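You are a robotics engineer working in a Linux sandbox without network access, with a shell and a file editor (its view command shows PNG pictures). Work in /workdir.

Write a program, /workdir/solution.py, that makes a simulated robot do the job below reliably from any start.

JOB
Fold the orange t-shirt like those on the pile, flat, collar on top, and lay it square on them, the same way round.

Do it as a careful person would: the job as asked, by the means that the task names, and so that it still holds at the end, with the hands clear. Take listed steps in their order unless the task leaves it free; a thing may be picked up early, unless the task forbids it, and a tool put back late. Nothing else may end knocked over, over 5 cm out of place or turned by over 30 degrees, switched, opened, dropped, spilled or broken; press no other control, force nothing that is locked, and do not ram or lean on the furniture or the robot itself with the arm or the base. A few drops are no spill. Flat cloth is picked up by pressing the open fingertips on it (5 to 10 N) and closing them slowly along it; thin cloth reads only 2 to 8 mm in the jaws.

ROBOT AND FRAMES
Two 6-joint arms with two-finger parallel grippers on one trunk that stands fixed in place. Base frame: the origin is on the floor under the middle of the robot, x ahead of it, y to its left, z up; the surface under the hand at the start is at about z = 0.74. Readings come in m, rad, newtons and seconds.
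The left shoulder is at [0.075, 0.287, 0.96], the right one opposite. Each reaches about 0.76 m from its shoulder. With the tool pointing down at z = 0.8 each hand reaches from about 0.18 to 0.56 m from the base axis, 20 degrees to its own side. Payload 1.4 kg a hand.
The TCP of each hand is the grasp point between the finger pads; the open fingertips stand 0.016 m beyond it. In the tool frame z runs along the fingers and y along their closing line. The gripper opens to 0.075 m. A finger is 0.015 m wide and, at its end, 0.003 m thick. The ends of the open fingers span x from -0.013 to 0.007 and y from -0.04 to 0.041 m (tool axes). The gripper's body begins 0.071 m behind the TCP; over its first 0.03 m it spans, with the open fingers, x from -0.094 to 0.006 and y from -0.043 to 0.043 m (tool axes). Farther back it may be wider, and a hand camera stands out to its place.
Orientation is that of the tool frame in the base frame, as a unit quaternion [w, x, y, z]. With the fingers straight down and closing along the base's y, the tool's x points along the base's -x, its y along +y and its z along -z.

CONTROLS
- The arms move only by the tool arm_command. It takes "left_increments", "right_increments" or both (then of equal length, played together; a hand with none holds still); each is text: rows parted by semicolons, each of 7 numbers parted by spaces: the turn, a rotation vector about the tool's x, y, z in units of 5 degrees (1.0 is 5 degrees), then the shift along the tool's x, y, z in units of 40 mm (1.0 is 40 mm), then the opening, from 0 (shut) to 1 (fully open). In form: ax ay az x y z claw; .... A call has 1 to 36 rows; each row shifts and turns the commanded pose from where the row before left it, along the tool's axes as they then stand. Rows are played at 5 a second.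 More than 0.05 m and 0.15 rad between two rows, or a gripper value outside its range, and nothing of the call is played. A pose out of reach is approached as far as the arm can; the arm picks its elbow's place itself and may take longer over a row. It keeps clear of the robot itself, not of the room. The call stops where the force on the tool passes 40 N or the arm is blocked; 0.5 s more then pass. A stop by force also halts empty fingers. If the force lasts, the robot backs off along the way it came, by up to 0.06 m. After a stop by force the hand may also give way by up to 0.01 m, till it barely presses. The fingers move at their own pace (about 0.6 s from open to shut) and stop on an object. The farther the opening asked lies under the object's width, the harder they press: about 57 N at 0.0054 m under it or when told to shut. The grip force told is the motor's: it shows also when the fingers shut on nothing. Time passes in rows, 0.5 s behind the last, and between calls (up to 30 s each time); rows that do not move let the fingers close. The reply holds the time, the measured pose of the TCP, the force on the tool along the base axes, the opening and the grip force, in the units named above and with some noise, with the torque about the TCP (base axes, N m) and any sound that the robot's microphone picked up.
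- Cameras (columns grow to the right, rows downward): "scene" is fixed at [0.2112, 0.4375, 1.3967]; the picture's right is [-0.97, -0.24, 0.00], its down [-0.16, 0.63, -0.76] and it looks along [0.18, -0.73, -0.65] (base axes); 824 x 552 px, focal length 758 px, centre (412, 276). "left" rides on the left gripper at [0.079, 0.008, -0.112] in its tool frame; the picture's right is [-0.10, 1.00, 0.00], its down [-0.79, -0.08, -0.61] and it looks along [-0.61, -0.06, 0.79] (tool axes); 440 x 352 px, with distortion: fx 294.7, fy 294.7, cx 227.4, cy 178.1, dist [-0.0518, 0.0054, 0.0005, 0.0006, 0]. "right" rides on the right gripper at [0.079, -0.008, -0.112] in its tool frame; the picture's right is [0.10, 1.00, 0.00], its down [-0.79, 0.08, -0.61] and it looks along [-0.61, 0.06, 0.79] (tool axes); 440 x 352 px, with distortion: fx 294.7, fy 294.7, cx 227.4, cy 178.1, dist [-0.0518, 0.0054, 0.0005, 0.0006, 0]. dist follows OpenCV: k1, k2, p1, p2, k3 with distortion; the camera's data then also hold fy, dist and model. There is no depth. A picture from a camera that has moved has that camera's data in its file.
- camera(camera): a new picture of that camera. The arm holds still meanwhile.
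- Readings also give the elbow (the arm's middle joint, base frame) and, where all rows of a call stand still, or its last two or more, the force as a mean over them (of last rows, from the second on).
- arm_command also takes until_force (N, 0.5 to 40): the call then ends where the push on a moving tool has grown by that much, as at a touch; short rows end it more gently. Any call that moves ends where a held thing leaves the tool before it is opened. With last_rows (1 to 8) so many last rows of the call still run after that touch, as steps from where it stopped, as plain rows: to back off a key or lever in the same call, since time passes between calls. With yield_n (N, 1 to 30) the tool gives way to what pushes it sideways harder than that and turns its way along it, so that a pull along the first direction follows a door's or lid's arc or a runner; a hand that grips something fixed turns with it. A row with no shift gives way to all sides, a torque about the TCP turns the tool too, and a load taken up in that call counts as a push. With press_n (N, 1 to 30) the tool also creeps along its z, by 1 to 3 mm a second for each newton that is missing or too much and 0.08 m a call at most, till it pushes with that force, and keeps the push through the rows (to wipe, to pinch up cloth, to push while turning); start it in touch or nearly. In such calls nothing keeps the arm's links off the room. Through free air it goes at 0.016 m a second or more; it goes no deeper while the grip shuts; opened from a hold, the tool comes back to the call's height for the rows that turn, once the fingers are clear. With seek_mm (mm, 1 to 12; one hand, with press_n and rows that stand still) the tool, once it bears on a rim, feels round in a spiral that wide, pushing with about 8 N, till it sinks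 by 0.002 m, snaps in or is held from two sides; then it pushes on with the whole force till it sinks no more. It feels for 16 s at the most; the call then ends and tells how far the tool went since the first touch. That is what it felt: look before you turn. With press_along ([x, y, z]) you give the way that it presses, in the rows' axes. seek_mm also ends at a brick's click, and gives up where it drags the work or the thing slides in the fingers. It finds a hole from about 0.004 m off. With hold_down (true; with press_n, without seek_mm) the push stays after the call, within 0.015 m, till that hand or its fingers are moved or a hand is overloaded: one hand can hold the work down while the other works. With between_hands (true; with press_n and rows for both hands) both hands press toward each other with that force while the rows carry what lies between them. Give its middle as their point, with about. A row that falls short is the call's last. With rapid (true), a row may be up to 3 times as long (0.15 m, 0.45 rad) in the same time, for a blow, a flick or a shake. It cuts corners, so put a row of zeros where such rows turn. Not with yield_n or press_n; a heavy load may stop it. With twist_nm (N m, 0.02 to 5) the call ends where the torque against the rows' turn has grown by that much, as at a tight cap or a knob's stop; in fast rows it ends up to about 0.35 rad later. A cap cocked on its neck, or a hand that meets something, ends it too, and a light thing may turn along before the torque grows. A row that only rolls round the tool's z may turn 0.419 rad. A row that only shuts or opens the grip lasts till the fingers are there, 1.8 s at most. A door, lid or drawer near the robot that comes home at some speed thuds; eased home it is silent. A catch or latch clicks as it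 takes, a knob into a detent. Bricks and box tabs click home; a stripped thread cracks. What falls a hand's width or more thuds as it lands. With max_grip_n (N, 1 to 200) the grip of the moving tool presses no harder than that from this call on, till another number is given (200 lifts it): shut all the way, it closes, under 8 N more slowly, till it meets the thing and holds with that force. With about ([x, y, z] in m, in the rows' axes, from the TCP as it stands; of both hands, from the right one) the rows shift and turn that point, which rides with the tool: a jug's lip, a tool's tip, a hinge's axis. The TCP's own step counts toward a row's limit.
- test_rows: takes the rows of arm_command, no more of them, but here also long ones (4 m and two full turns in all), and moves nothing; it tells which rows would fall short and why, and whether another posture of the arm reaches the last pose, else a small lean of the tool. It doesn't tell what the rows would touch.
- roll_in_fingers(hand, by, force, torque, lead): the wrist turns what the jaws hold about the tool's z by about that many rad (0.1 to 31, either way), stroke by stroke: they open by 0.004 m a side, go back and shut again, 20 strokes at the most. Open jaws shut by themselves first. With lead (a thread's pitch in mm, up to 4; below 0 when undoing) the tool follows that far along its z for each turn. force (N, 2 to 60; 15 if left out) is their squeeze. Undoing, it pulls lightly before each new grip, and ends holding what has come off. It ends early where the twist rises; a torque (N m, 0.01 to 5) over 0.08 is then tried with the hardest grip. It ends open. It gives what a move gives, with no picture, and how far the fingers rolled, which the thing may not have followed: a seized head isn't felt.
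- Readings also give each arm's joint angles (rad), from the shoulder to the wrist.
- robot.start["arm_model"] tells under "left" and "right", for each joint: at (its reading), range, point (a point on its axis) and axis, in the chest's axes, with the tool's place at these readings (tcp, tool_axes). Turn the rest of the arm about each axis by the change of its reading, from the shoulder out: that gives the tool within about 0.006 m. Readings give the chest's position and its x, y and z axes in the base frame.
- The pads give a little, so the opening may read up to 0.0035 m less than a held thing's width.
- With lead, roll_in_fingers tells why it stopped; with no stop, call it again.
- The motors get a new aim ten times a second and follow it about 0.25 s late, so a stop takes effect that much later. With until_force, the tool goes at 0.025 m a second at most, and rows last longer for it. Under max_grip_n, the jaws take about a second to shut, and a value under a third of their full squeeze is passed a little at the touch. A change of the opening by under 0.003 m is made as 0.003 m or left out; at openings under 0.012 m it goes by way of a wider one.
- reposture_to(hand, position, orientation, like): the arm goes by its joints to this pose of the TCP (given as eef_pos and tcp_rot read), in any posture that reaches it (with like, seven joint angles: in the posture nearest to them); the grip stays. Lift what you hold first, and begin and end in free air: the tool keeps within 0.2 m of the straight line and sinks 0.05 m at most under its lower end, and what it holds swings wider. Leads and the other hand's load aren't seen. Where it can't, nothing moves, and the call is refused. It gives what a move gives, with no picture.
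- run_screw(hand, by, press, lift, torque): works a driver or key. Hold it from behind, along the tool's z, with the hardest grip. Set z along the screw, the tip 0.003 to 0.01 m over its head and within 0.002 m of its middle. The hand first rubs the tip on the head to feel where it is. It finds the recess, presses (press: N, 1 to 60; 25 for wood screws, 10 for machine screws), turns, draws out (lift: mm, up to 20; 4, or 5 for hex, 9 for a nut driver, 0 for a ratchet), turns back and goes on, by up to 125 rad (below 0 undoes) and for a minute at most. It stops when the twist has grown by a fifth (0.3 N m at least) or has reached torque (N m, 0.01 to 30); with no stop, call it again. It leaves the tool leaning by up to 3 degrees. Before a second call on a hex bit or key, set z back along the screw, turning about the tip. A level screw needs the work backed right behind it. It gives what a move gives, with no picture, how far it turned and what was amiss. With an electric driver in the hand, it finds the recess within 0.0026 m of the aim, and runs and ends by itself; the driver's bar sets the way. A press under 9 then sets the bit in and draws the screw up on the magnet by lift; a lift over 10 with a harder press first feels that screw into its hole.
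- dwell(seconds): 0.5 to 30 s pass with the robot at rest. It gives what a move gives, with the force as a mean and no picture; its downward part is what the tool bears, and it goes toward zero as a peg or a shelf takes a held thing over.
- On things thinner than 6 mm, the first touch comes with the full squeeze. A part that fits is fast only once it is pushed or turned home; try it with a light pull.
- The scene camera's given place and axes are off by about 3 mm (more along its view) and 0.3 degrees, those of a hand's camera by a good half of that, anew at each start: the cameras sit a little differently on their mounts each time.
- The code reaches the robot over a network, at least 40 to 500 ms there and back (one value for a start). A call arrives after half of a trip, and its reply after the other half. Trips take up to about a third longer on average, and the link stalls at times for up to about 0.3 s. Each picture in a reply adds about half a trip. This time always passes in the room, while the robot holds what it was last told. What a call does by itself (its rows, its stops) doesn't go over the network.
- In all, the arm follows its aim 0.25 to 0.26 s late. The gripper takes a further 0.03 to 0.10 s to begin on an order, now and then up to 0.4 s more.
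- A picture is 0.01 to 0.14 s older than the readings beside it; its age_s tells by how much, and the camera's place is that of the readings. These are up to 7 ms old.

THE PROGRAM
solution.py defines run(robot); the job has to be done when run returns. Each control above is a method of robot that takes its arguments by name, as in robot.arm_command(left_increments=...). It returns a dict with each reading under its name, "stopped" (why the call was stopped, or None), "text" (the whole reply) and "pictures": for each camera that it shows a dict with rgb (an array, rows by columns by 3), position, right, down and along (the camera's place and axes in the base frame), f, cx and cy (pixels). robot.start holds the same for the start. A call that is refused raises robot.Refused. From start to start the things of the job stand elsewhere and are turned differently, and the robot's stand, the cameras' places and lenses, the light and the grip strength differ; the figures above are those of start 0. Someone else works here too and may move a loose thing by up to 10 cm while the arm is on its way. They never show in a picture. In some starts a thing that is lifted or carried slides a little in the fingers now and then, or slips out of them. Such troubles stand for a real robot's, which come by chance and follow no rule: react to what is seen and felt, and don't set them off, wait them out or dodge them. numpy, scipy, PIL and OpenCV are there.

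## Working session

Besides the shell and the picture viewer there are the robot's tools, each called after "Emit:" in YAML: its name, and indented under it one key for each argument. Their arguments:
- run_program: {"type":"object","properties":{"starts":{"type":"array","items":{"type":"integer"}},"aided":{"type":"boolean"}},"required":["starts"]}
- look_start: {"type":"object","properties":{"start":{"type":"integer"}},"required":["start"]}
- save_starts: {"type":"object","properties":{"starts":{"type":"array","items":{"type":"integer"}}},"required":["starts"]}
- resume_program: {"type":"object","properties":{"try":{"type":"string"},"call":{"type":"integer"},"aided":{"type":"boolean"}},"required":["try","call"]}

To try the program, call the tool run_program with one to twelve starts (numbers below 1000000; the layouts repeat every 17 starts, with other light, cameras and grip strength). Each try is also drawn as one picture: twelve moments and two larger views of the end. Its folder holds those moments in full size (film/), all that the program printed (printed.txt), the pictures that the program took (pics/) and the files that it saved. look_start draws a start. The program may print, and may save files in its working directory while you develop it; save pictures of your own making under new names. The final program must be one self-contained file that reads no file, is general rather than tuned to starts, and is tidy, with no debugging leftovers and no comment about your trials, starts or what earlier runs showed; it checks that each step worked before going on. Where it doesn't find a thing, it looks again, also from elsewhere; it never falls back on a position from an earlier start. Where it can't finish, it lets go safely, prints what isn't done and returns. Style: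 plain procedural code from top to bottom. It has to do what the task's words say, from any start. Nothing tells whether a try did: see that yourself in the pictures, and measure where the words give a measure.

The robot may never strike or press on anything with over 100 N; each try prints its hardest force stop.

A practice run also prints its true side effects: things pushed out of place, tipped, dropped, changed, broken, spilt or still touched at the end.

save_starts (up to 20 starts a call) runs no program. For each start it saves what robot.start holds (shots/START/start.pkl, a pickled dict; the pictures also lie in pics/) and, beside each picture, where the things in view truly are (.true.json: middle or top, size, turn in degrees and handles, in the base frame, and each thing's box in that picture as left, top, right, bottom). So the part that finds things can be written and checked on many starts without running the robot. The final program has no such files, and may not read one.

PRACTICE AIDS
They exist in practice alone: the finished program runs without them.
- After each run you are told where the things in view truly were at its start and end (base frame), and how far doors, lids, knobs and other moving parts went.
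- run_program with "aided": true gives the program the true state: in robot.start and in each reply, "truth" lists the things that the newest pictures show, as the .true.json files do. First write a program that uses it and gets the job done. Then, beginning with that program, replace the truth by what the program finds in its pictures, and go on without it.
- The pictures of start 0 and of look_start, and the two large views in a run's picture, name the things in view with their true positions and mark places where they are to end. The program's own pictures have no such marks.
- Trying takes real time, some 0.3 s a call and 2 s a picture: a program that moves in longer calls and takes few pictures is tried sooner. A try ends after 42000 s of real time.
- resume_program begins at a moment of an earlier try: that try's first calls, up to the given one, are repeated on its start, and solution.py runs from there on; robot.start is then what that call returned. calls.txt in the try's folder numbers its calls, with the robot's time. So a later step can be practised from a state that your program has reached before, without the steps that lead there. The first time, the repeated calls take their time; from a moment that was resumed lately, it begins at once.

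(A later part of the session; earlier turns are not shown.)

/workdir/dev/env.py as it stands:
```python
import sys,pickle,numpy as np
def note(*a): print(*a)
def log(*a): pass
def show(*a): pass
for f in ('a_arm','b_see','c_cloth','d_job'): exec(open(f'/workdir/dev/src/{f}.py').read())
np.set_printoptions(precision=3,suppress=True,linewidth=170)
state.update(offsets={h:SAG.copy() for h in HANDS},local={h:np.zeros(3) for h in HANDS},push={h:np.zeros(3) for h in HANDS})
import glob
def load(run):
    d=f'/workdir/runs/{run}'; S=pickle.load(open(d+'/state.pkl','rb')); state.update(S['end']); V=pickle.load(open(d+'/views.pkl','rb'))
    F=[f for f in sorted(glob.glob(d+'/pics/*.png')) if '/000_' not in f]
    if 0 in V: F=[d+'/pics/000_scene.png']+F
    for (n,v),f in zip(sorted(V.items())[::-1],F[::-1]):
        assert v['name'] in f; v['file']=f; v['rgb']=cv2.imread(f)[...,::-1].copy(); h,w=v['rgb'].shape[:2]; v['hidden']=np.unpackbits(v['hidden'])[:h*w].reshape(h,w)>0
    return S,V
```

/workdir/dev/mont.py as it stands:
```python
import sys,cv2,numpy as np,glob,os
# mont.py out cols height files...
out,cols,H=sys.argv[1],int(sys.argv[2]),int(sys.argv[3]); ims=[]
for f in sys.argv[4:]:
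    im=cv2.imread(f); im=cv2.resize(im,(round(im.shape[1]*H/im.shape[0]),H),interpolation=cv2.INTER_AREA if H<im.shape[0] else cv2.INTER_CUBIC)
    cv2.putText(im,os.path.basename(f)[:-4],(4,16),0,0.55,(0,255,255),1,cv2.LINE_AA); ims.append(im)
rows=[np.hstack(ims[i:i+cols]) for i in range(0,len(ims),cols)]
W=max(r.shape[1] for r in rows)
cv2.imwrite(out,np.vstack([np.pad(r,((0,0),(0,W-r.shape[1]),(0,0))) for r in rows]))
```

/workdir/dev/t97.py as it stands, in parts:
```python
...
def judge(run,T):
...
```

Emit:
run_program:
  starts: [285,287,289,291,292,293,296,297,299,300,303,305]

```text
start 285: the program ran to its end; ended at 318 s after 158 calls; force stops 0; side effects: none; picture: runs/159_start285/film.png
truly, at the start (base frame, m): orange t-shirt middle [0.542, -0.135, 0.742], its own corners (two of the hem, then the upper outer ends) [[0.253, -0.266, 0.742], [0.321, 0.093, 0.743], [0.717, 0.111, 0.742], [0.615, -0.428, 0.743]], the middle of its top edge [0.762, -0.177, 0.742], 100% lying open; folded blue t-shirt middle [0.427, 0.36, 0.771], turned -117.0 degrees; folded grey t-shirt middle [0.428, 0.365, 0.75], turned -118.0 degrees
truly, at the end (base frame, m): orange t-shirt middle [0.425, 0.367, 0.794], its own corners (two of the hem, then the upper outer ends) [[0.522, 0.329, 0.79], [0.516, 0.303, 0.788], [0.461, 0.398, 0.795], [0.416, 0.333, 0.79]], the middle of its top edge [0.522, 0.296, 0.787], 25% lying open; folded blue t-shirt middle [0.429, 0.371, 0.771], turned -119.0 degrees; folded grey t-shirt middle [0.428, 0.366, 0.75], turned -118.0 degrees
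The t-shirt lies folded on the pile.

start 287: the program ran to its end; ended at 265 s after 131 calls; force stops 0; side effects: none; picture: runs/159_start287/film.png
truly, at the start (base frame, m): orange t-shirt middle [0.493, -0.005, 0.742], its own corners (two of the hem, then the upper outer ends) [[0.231, -0.184, 0.742], [0.236, 0.181, 0.743], [0.624, 0.267, 0.743], [0.616, -0.281, 0.743]], the middle of its top edge [0.717, -0.008, 0.742], 100% lying open; folded blue t-shirt middle [0.515, 0.451, 0.771], turned -72.0 degrees
truly, at the end (base frame, m): orange t-shirt middle [0.508, 0.459, 0.795], its own corners (two of the hem, then the upper outer ends) [[0.608, 0.52, 0.788], [0.622, 0.499, 0.787], [0.513, 0.505, 0.796], [0.5, 0.436, 0.795]], the middle of its top edge [0.606, 0.498, 0.793], 25% lying open; folded blue t-shirt middle [0.511, 0.458, 0.771], turned -71.0 degrees; folded grey t-shirt middle [0.516, 0.46, 0.75], turned -73.0 degrees
The t-shirt lies folded on the pile.

start 289: the program ran to its end; ended at 245 s after 131 calls; force stops 0; side effects: none; picture: runs/159_start289/film.png
truly, at the start (base frame, m): orange t-shirt middle [0.457, -0.049, 0.742], its own corners (two of the hem, then the upper outer ends) [[0.19, -0.221, 0.742], [0.205, 0.144, 0.742], [0.594, 0.221, 0.743], [0.573, -0.328, 0.743]], the middle of its top edge [0.681, -0.057, 0.742], 100% lying open; folded blue t-shirt middle [0.383, 0.349, 0.771], turned -95.0 degrees; folded grey t-shirt middle [0.383, 0.346, 0.75], turned -96.0 degrees
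truly, at the end (base frame, m): orange t-shirt middle [0.381, 0.358, 0.793], its own corners (two of the hem, then the upper outer ends) [[0.49, 0.348, 0.799], [0.485, 0.337, 0.791], [0.442, 0.409, 0.798], [0.387, 0.327, 0.791]], the middle of its top edge [0.48, 0.349, 0.802], 25% lying open; folded blue t-shirt middle [0.385, 0.353, 0.771], turned -95.0 degrees
The t-shirt lies folded on the pile.

start 291: the program ran to its end; ended at 292 s after 131 calls; force stops 0; side effects: none; picture: runs/159_start291/film.png
truly, at the start (base frame, m): orange t-shirt middle [0.436, -0.041, 0.742], its own corners (two of the hem, then the upper outer ends) [[0.176, -0.223, 0.742], [0.177, 0.142, 0.743], [0.563, 0.233, 0.743], [0.562, -0.316, 0.743]], the middle of its top edge [0.66, -0.042, 0.742], 100% lying open; folded blue t-shirt middle [0.388, 0.411, 0.771], turned -61.0 degrees; folded grey t-shirt middle [0.388, 0.412, 0.75], turned -63.0 degrees
truly, at the end (base frame, m): orange t-shirt middle [0.381, 0.413, 0.795], its own corners (two of the hem, then the upper outer ends) [[0.459, 0.471, 0.791], [0.462, 0.455, 0.799], [0.397, 0.49, 0.799], [0.368, 0.404, 0.791]], the middle of its top edge [0.487, 0.455, 0.783], 25% lying open; folded blue t-shirt middle [0.387, 0.413, 0.771], turned -62.0 degrees; folded grey t-shirt middle [0.388, 0.413, 0.75], turned -63.0 degrees
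The t-shirt lies folded on the pile.

start 292: the program ran to its end; ended at 304 s after 149 calls; force stops 0; side effects: none; picture: runs/159_start292/film.png
truly, at the start (base frame, m): orange t-shirt middle [0.514, -0.114, 0.742], its own corners (two of the hem, then the upper outer ends) [[0.252, -0.293, 0.742], [0.257, 0.071, 0.742], [0.644, 0.158, 0.743], [0.637, -0.39, 0.743]], the middle of its top edge [0.738, -0.117, 0.742], 100% lying open; folded blue t-shirt middle [0.501, 0.345, 0.771], turned -96.0 degrees; folded grey t-shirt middle [0.502, 0.341, 0.75], turned -97.0 degrees
truly, at the end (base frame, m): orange t-shirt middle [0.503, 0.348, 0.795], its own corners (two of the hem, then the upper outer ends) [[0.582, 0.337, 0.795], [0.591, 0.335, 0.792], [0.563, 0.393, 0.795], [0.52, 0.329, 0.791]], the middle of its top edge [0.512, 0.316, 0.811], 22% lying open; folded blue t-shirt middle [0.503, 0.348, 0.771], turned -96.0 degrees; folded grey t-shirt middle [0.502, 0.342, 0.75], turned -97.0 degrees
Not done: the folded t-shirt does not lie square on the pile (it is off by up to 2.7 cm and 85 degrees).

start 293: the program ran to its end; ended at 338 s after 163 calls; force stops 0; side effects: none; picture: runs/159_start293/film.png
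truly, at the start (base frame, m): orange t-shirt middle [0.507, 0.004, 0.742], its own corners (two of the hem, then the upper outer ends) [[0.251, -0.184, 0.742], [0.243, 0.18, 0.743], [0.628, 0.281, 0.743], [0.64, -0.268, 0.743]], the middle of its top edge [0.731, 0.009, 0.742], 100% lying open; folded blue t-shirt middle [0.45, 0.527, 0.771], turned -87.0 degrees; folded grey t-shirt middle [0.453, 0.53, 0.75], turned -88.0 degrees
truly, at the end (base frame, m): orange t-shirt middle [0.448, 0.542, 0.794], its own corners (two of the hem, then the upper outer ends) [[0.563, 0.568, 0.793], [0.526, 0.484, 0.795], [0.487, 0.597, 0.805], [0.445, 0.514, 0.79]], the middle of its top edge [0.551, 0.538, 0.789], 24% lying open; folded blue t-shirt middle [0.449, 0.54, 0.771], turned -87.0 degrees; folded grey t-shirt middle [0.453, 0.531, 0.75], turned -88.0 degrees
The t-shirt lies folded on the pile.

start 296: the program ran to its end; ended at 322 s after 149 calls; force stops 0; side effects: none; picture: runs/159_start296/film.png
truly, at the start (base frame, m): orange t-shirt middle [0.456, -0.008, 0.742], its own corners (two of the hem, then the upper outer ends) [[0.211, -0.21, 0.742], [0.183, 0.154, 0.742], [0.562, 0.275, 0.743], [0.603, -0.272, 0.743]], the middle of its top edge [0.679, 0.008, 0.742], 100% lying open; folded blue t-shirt middle [0.434, 0.428, 0.771], turned -89.0 degrees; folded grey t-shirt middle [0.435, 0.429, 0.75], turned -90.0 degrees
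truly, at the end (base frame, m): orange t-shirt middle [0.432, 0.448, 0.793], its own corners (two of the hem, then the upper outer ends) [[0.536, 0.461, 0.793], [0.552, 0.455, 0.793], [0.47, 0.495, 0.796], [0.398, 0.429, 0.79]], the middle of its top edge [0.544, 0.446, 0.794], 26% lying open; folded blue t-shirt middle [0.432, 0.452, 0.771], turned -88.0 degrees; folded grey t-shirt middle [0.435, 0.432, 0.75], turned -90.0 degrees
The t-shirt lies folded on the pile.

start 297: the program ran to its end; ended at 283 s after 143 calls; force stops 0; side effects: none; picture: runs/159_start297/film.png
truly, at the start (base frame, m): orange t-shirt middle [0.452, -0.016, 0.742], its own corners (two of the hem, then the upper outer ends) [[0.175, -0.171, 0.742], [0.212, 0.192, 0.742], [0.606, 0.244, 0.742], [0.55, -0.302, 0.742]], the middle of its top edge [0.675, -0.039, 0.742], 100% lying open; folded blue t-shirt middle [0.303, 0.45, 0.771], turned -76.0 degrees; folded grey t-shirt middle [0.306, 0.458, 0.75], turned -77.0 degrees
truly, at the end (base frame, m): orange t-shirt middle [0.298, 0.465, 0.794], its own corners (two of the hem, then the upper outer ends) [[0.391, 0.511, 0.792], [0.407, 0.503, 0.789], [0.326, 0.539, 0.799], [0.323, 0.434, 0.793]], the middle of its top edge [0.407, 0.497, 0.792], 25% lying open; folded blue t-shirt middle [0.294, 0.473, 0.771], turned -74.0 degrees; folded grey t-shirt middle [0.305, 0.461, 0.75], turned -77.0 degrees
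The t-shirt lies folded on the pile.

start 299: the program ran to its end; ended at 267 s after 157 calls; force stops 0; side effects: none; picture: runs/159_start299/film.png
truly, at the start (base frame, m): orange t-shirt middle [0.523, -0.108, 0.742], its own corners (two of the hem, then the upper outer ends) [[0.249, -0.268, 0.742], [0.279, 0.095, 0.742], [0.672, 0.155, 0.743], [0.627, -0.392, 0.742]], the middle of its top edge [0.746, -0.126, 0.742], 100% lying open; folded blue t-shirt middle [0.535, 0.381, 0.771], turned -108.0 degrees; folded grey t-shirt middle [0.535, 0.38, 0.75], turned -109.0 degrees
truly, at the end (base frame, m): orange t-shirt middle [0.538, 0.391, 0.793], its own corners (two of the hem, then the upper outer ends) [[0.646, 0.376, 0.791], [0.631, 0.342, 0.792], [0.59, 0.427, 0.794], [0.51, 0.399, 0.786]], the middle of its top edge [0.657, 0.367, 0.784], 27% lying open; folded blue t-shirt middle [0.542, 0.393, 0.771], turned -110.0 degrees; folded grey t-shirt middle [0.536, 0.382, 0.75], turned -109.0 degrees
The t-shirt lies folded on the pile.

start 300: the program ran to its end; ended at 279 s after 130 calls; force stops 0; side effects: none; picture: runs/159_start300/film.png
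truly, at the start (base frame, m): orange t-shirt middle [0.481, -0.057, 0.742], its own corners (two of the hem, then the upper outer ends) [[0.204, -0.212, 0.742], [0.241, 0.151, 0.742], [0.635, 0.203, 0.743], [0.579, -0.343, 0.743]], the middle of its top edge [0.704, -0.08, 0.742], 100% lying open; folded blue t-shirt middle [0.399, 0.404, 0.771], turned -69.0 degrees; folded grey t-shirt middle [0.401, 0.408, 0.75], turned -70.0 degrees
truly, at the end (base frame, m): orange t-shirt middle [0.388, 0.406, 0.795], its own corners (two of the hem, then the upper outer ends) [[0.48, 0.469, 0.795], [0.489, 0.447, 0.791], [0.427, 0.479, 0.802], [0.373, 0.369, 0.79]], the middle of its top edge [0.478, 0.454, 0.793], 24% lying open; folded blue t-shirt middle [0.396, 0.409, 0.771], turned -68.0 degrees; folded grey t-shirt middle [0.4, 0.409, 0.75], turned -70.0 degrees
The t-shirt lies folded on the pile.

start 303: the program ran to its end; ended at 263 s after 142 calls; force stops 0; side effects: none; picture: runs/159_start303/film.png
truly, at the start (base frame, m): orange t-shirt middle [0.443, -0.125, 0.742], its own corners (two of the hem, then the upper outer ends) [[0.194, -0.322, 0.742], [0.173, 0.043, 0.743], [0.554, 0.157, 0.743], [0.585, -0.391, 0.743]], the middle of its top edge [0.667, -0.112, 0.742], 100% lying open; folded blue t-shirt middle [0.461, 0.351, 0.771], turned -99.0 degrees; folded grey t-shirt middle [0.462, 0.345, 0.75], turned -100.0 degrees
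truly, at the end (base frame, m): orange t-shirt middle [0.462, 0.361, 0.794], its own corners (two of the hem, then the upper outer ends) [[0.574, 0.365, 0.789], [0.583, 0.341, 0.786], [0.513, 0.413, 0.803], [0.477, 0.324, 0.79]], the middle of its top edge [0.565, 0.336, 0.798], 24% lying open; folded blue t-shirt middle [0.458, 0.367, 0.771], turned -98.0 degrees
The t-shirt lies folded on the pile.

start 305: the program ran to its end; ended at 271 s after 132 calls; force stops 0; side effects: none; picture: runs/159_start305/film.png
truly, at the start (base frame, m): orange t-shirt middle [0.457, -0.112, 0.742], its own corners (two of the hem, then the upper outer ends) [[0.193, -0.289, 0.742], [0.201, 0.075, 0.742], [0.589, 0.159, 0.743], [0.578, -0.389, 0.742]], the middle of its top edge [0.681, -0.117, 0.742], 100% lying open; folded blue t-shirt middle [0.356, 0.334, 0.771], turned -98.0 degrees; folded grey t-shirt middle [0.357, 0.328, 0.75], turned -100.0 degrees
truly, at the end (base frame, m): orange t-shirt middle [0.354, 0.349, 0.795], its own corners (two of the hem, then the upper outer ends) [[0.478, 0.36, 0.795], [0.467, 0.335, 0.798], [0.41, 0.397, 0.798], [0.324, 0.332, 0.79]], the middle of its top edge [0.457, 0.338, 0.801], 25% lying open; folded blue t-shirt middle [0.358, 0.343, 0.771], turned -98.0 degrees; folded grey t-shirt middle [0.357, 0.329, 0.75], turned -100.0 degrees
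The t-shirt lies folded on the pile.
```

```bash
cd /workdir/dev; python3 fin2.py /tmp/f.png 380 '159*'; ls ../runs | tail -14; cat ../runs/159_start292/printed.txt; ls ../runs/159_start292 ../runs/159_start292/pics
```

```text
158_start288
158_start290
159_start285
159_start287
159_start289
159_start291
159_start292
159_start293
159_start296
159_start297
159_start299
159_start300
159_start303
159_start305
Not done: the folded t-shirt does not lie square on the pile (it is off by up to 2.7 cm and 85 degrees).
../runs/159_start292:
calls.txt
film
film.png
pics
printed.txt
solution.py

../runs/159_start292/pics:
000_left.json
000_left.png
000_right.json
000_right.png
000_scene.json
000_scene.png
003_left.json
003_left.png
006_left.json
006_left.png
010_right.json
010_right.png
012_right.json
012_right.png
016_left.json
016_left.png
019_left.json
019_left.png
024_right.json
024_right.png
030_left.json
030_left.png
043_left.json
043_left.png
047_right.json
047_right.png
052_left.json
052_left.png
058_right.json
058_right.png
069_left.json
069_left.png
073_right.json
073_right.png
083_left.json
083_left.png
087_right.json
087_right.png
092_left.json
092_left.png
093_right.json
093_right.png
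104_left.json
104_left.png
107_right.json
107_right.png
111_left.json
111_left.png
114_left.json
114_left.png
119_left.json
119_left.png
122_left.json
122_left.png
127_left.json
127_left.png
129_left.json
129_left.png
137_left.json
137_left.png
140_left.json
140_left.png
143_left.json
143_left.png
147_left.json
147_left.png
151_left.json
151_left.png
153_left.json
153_left.png
155_left.json
155_left.png
157_left.json
157_left.png
159_left.json
159_left.png
161_left.json
161_left.png
163_left.json
163_left.png
168_left.json
168_left.png
179_left.json
179_left.png
```

View /tmp/f.png

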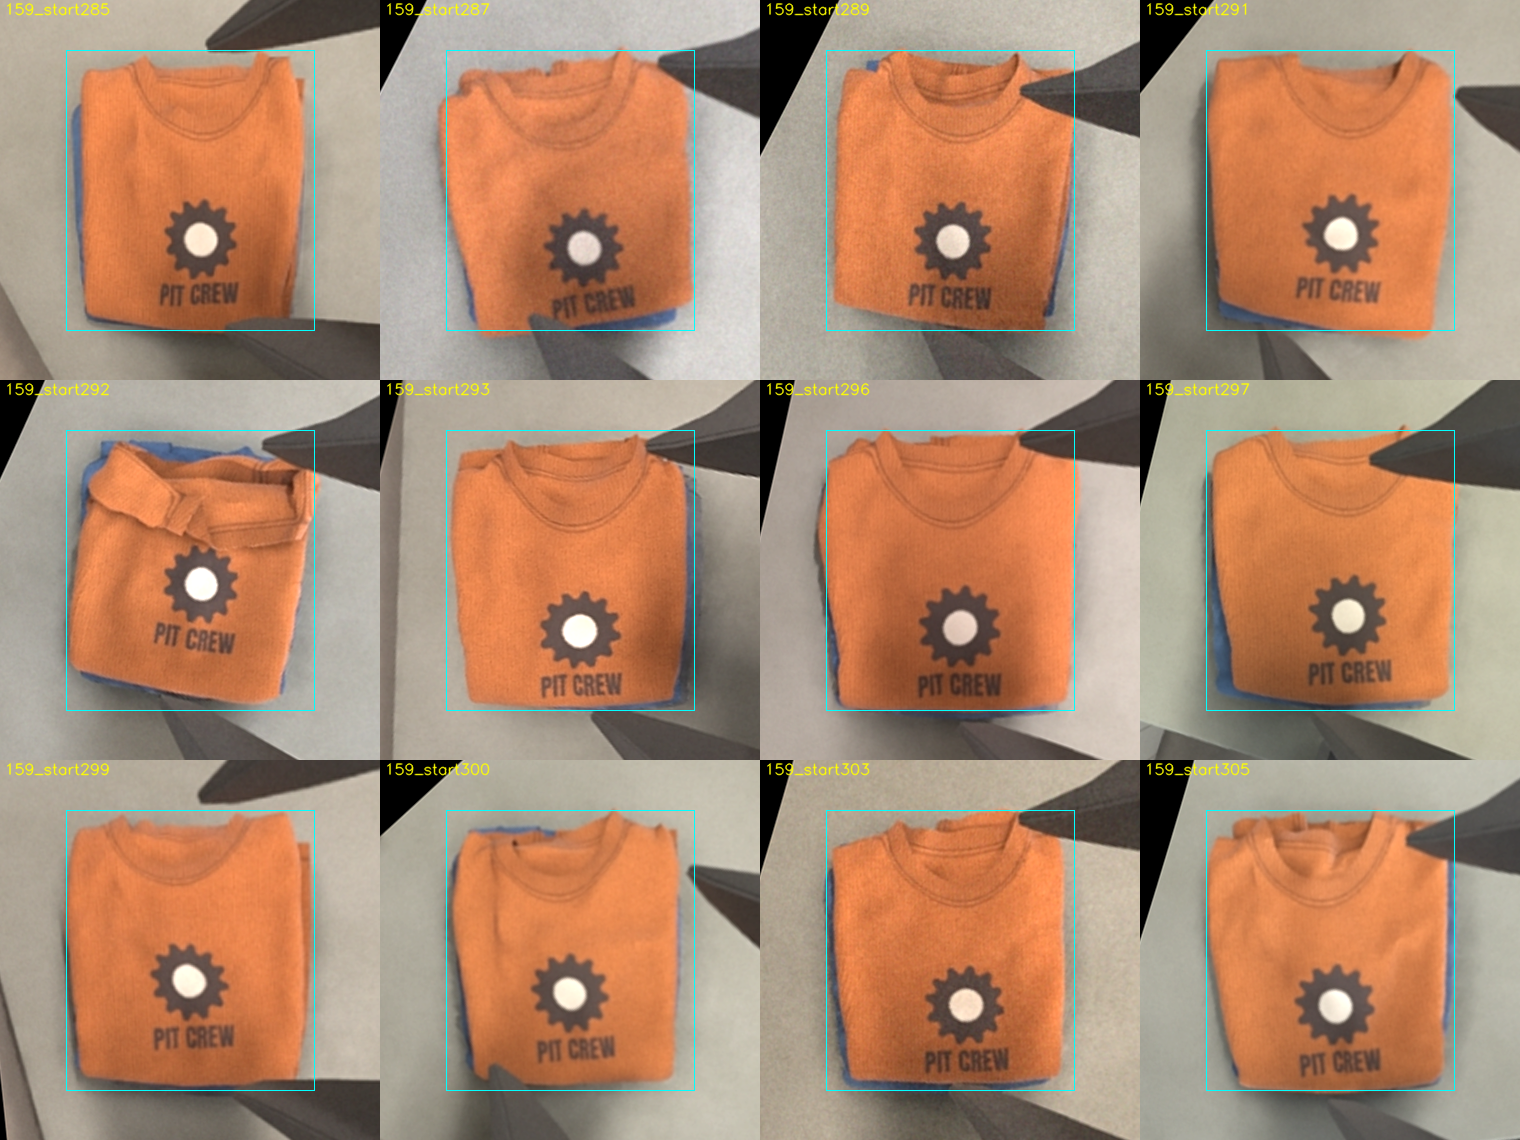

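```bash
cd /workdir/dev; cat > /tmp/j.py <<'E'
import t97
t97.judge(159,{285:((.429,.371,-119),(.428,.366,-118)),287:((.511,.458,-71),(.516,.46,-73)),289:((.385,.353,-95),(.383,.347,-96)),291:((.387,.413,-62),(.388,.413,-63)),292:((.503,.348,-96),(.502,.342,-97)),293:((.449,.54,-87),(.453,.531,-88)),296:((.432,.452,-88),(.435,.432,-90)),297:((.294,.473,-74),(.305,.461,-77)),299:((.542,.393,-110),(.536,.382,-109)),300:((.396,.409,-68),(.4,.409,-70)),303:((.458,.367,-98),(.462,.346,-100)),305:((.358,.343,-98),(.357,.329,-100))})
E
PYTHONPATH=.:$PYTHONPATH python3 /tmp/j.py; cd ../runs/159_start292/pics; python3 /workdir/dev/mont.py /tmp/m.png 5 300 092_left.png 093_right.png 104_left.png 107_right.png 11*_left.png 12*_left.png 13*_left.png 14*_left.png 15*_left.png 16*_left.png 17*_left.png
```

```text
285 edges(fold,right,top,left) vs blue [  1   1  15 -14] vs grey [ 0  4 12 -9] size diff [ 14 -15]
287 edges(fold,right,top,left) vs blue [-3 -4  8  3] vs grey [-11  -7   4   5] size diff [11  7]
289 edges(fold,right,top,left) vs blue [-3  5  6  4] vs grey [-1 12  6 11] size diff [ 9 -1]
291 edges(fold,right,top,left) vs blue [-2  2  8  2] vs grey [-2  2  8  3] size diff [10  0]
292 edges(fold,right,top,left) vs blue [ 1 -6 -8  0] vs grey [ 1  1 -9  5] size diff [-9  6]
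293 edges(fold,right,top,left) vs blue [ 6  5  7 -1] vs grey [ 2 14  5  9] size diff [ 1 -6]
296 edges(fold,right,top,left) vs blue [  9 -11  13   0] vs grey [ 3 11 11 21] size diff [ 4 11]
297 edges(fold,right,top,left) vs blue [  7 -22  12 -18] vs grey [-1 -8  7  0] size diff [5 4]
299 edges(fold,right,top,left) vs blue [-5 -1  2  5] vs grey [-3 11  3 17] size diff [7 6]
300 edges(fold,right,top,left) vs blue [-3  5  4 -4] vs grey [-8  9  1 -1] size diff [ 7 -9]
303 edges(fold,right,top,left) vs blue [ 12  -6  17 -13] vs grey [ 5 16 12 11] size diff [ 5 -7]
305 edges(fold,right,top,left) vs blue [-1 14  3  9] vs grey [-3 25  2 25] size diff [ 4 -5]
```

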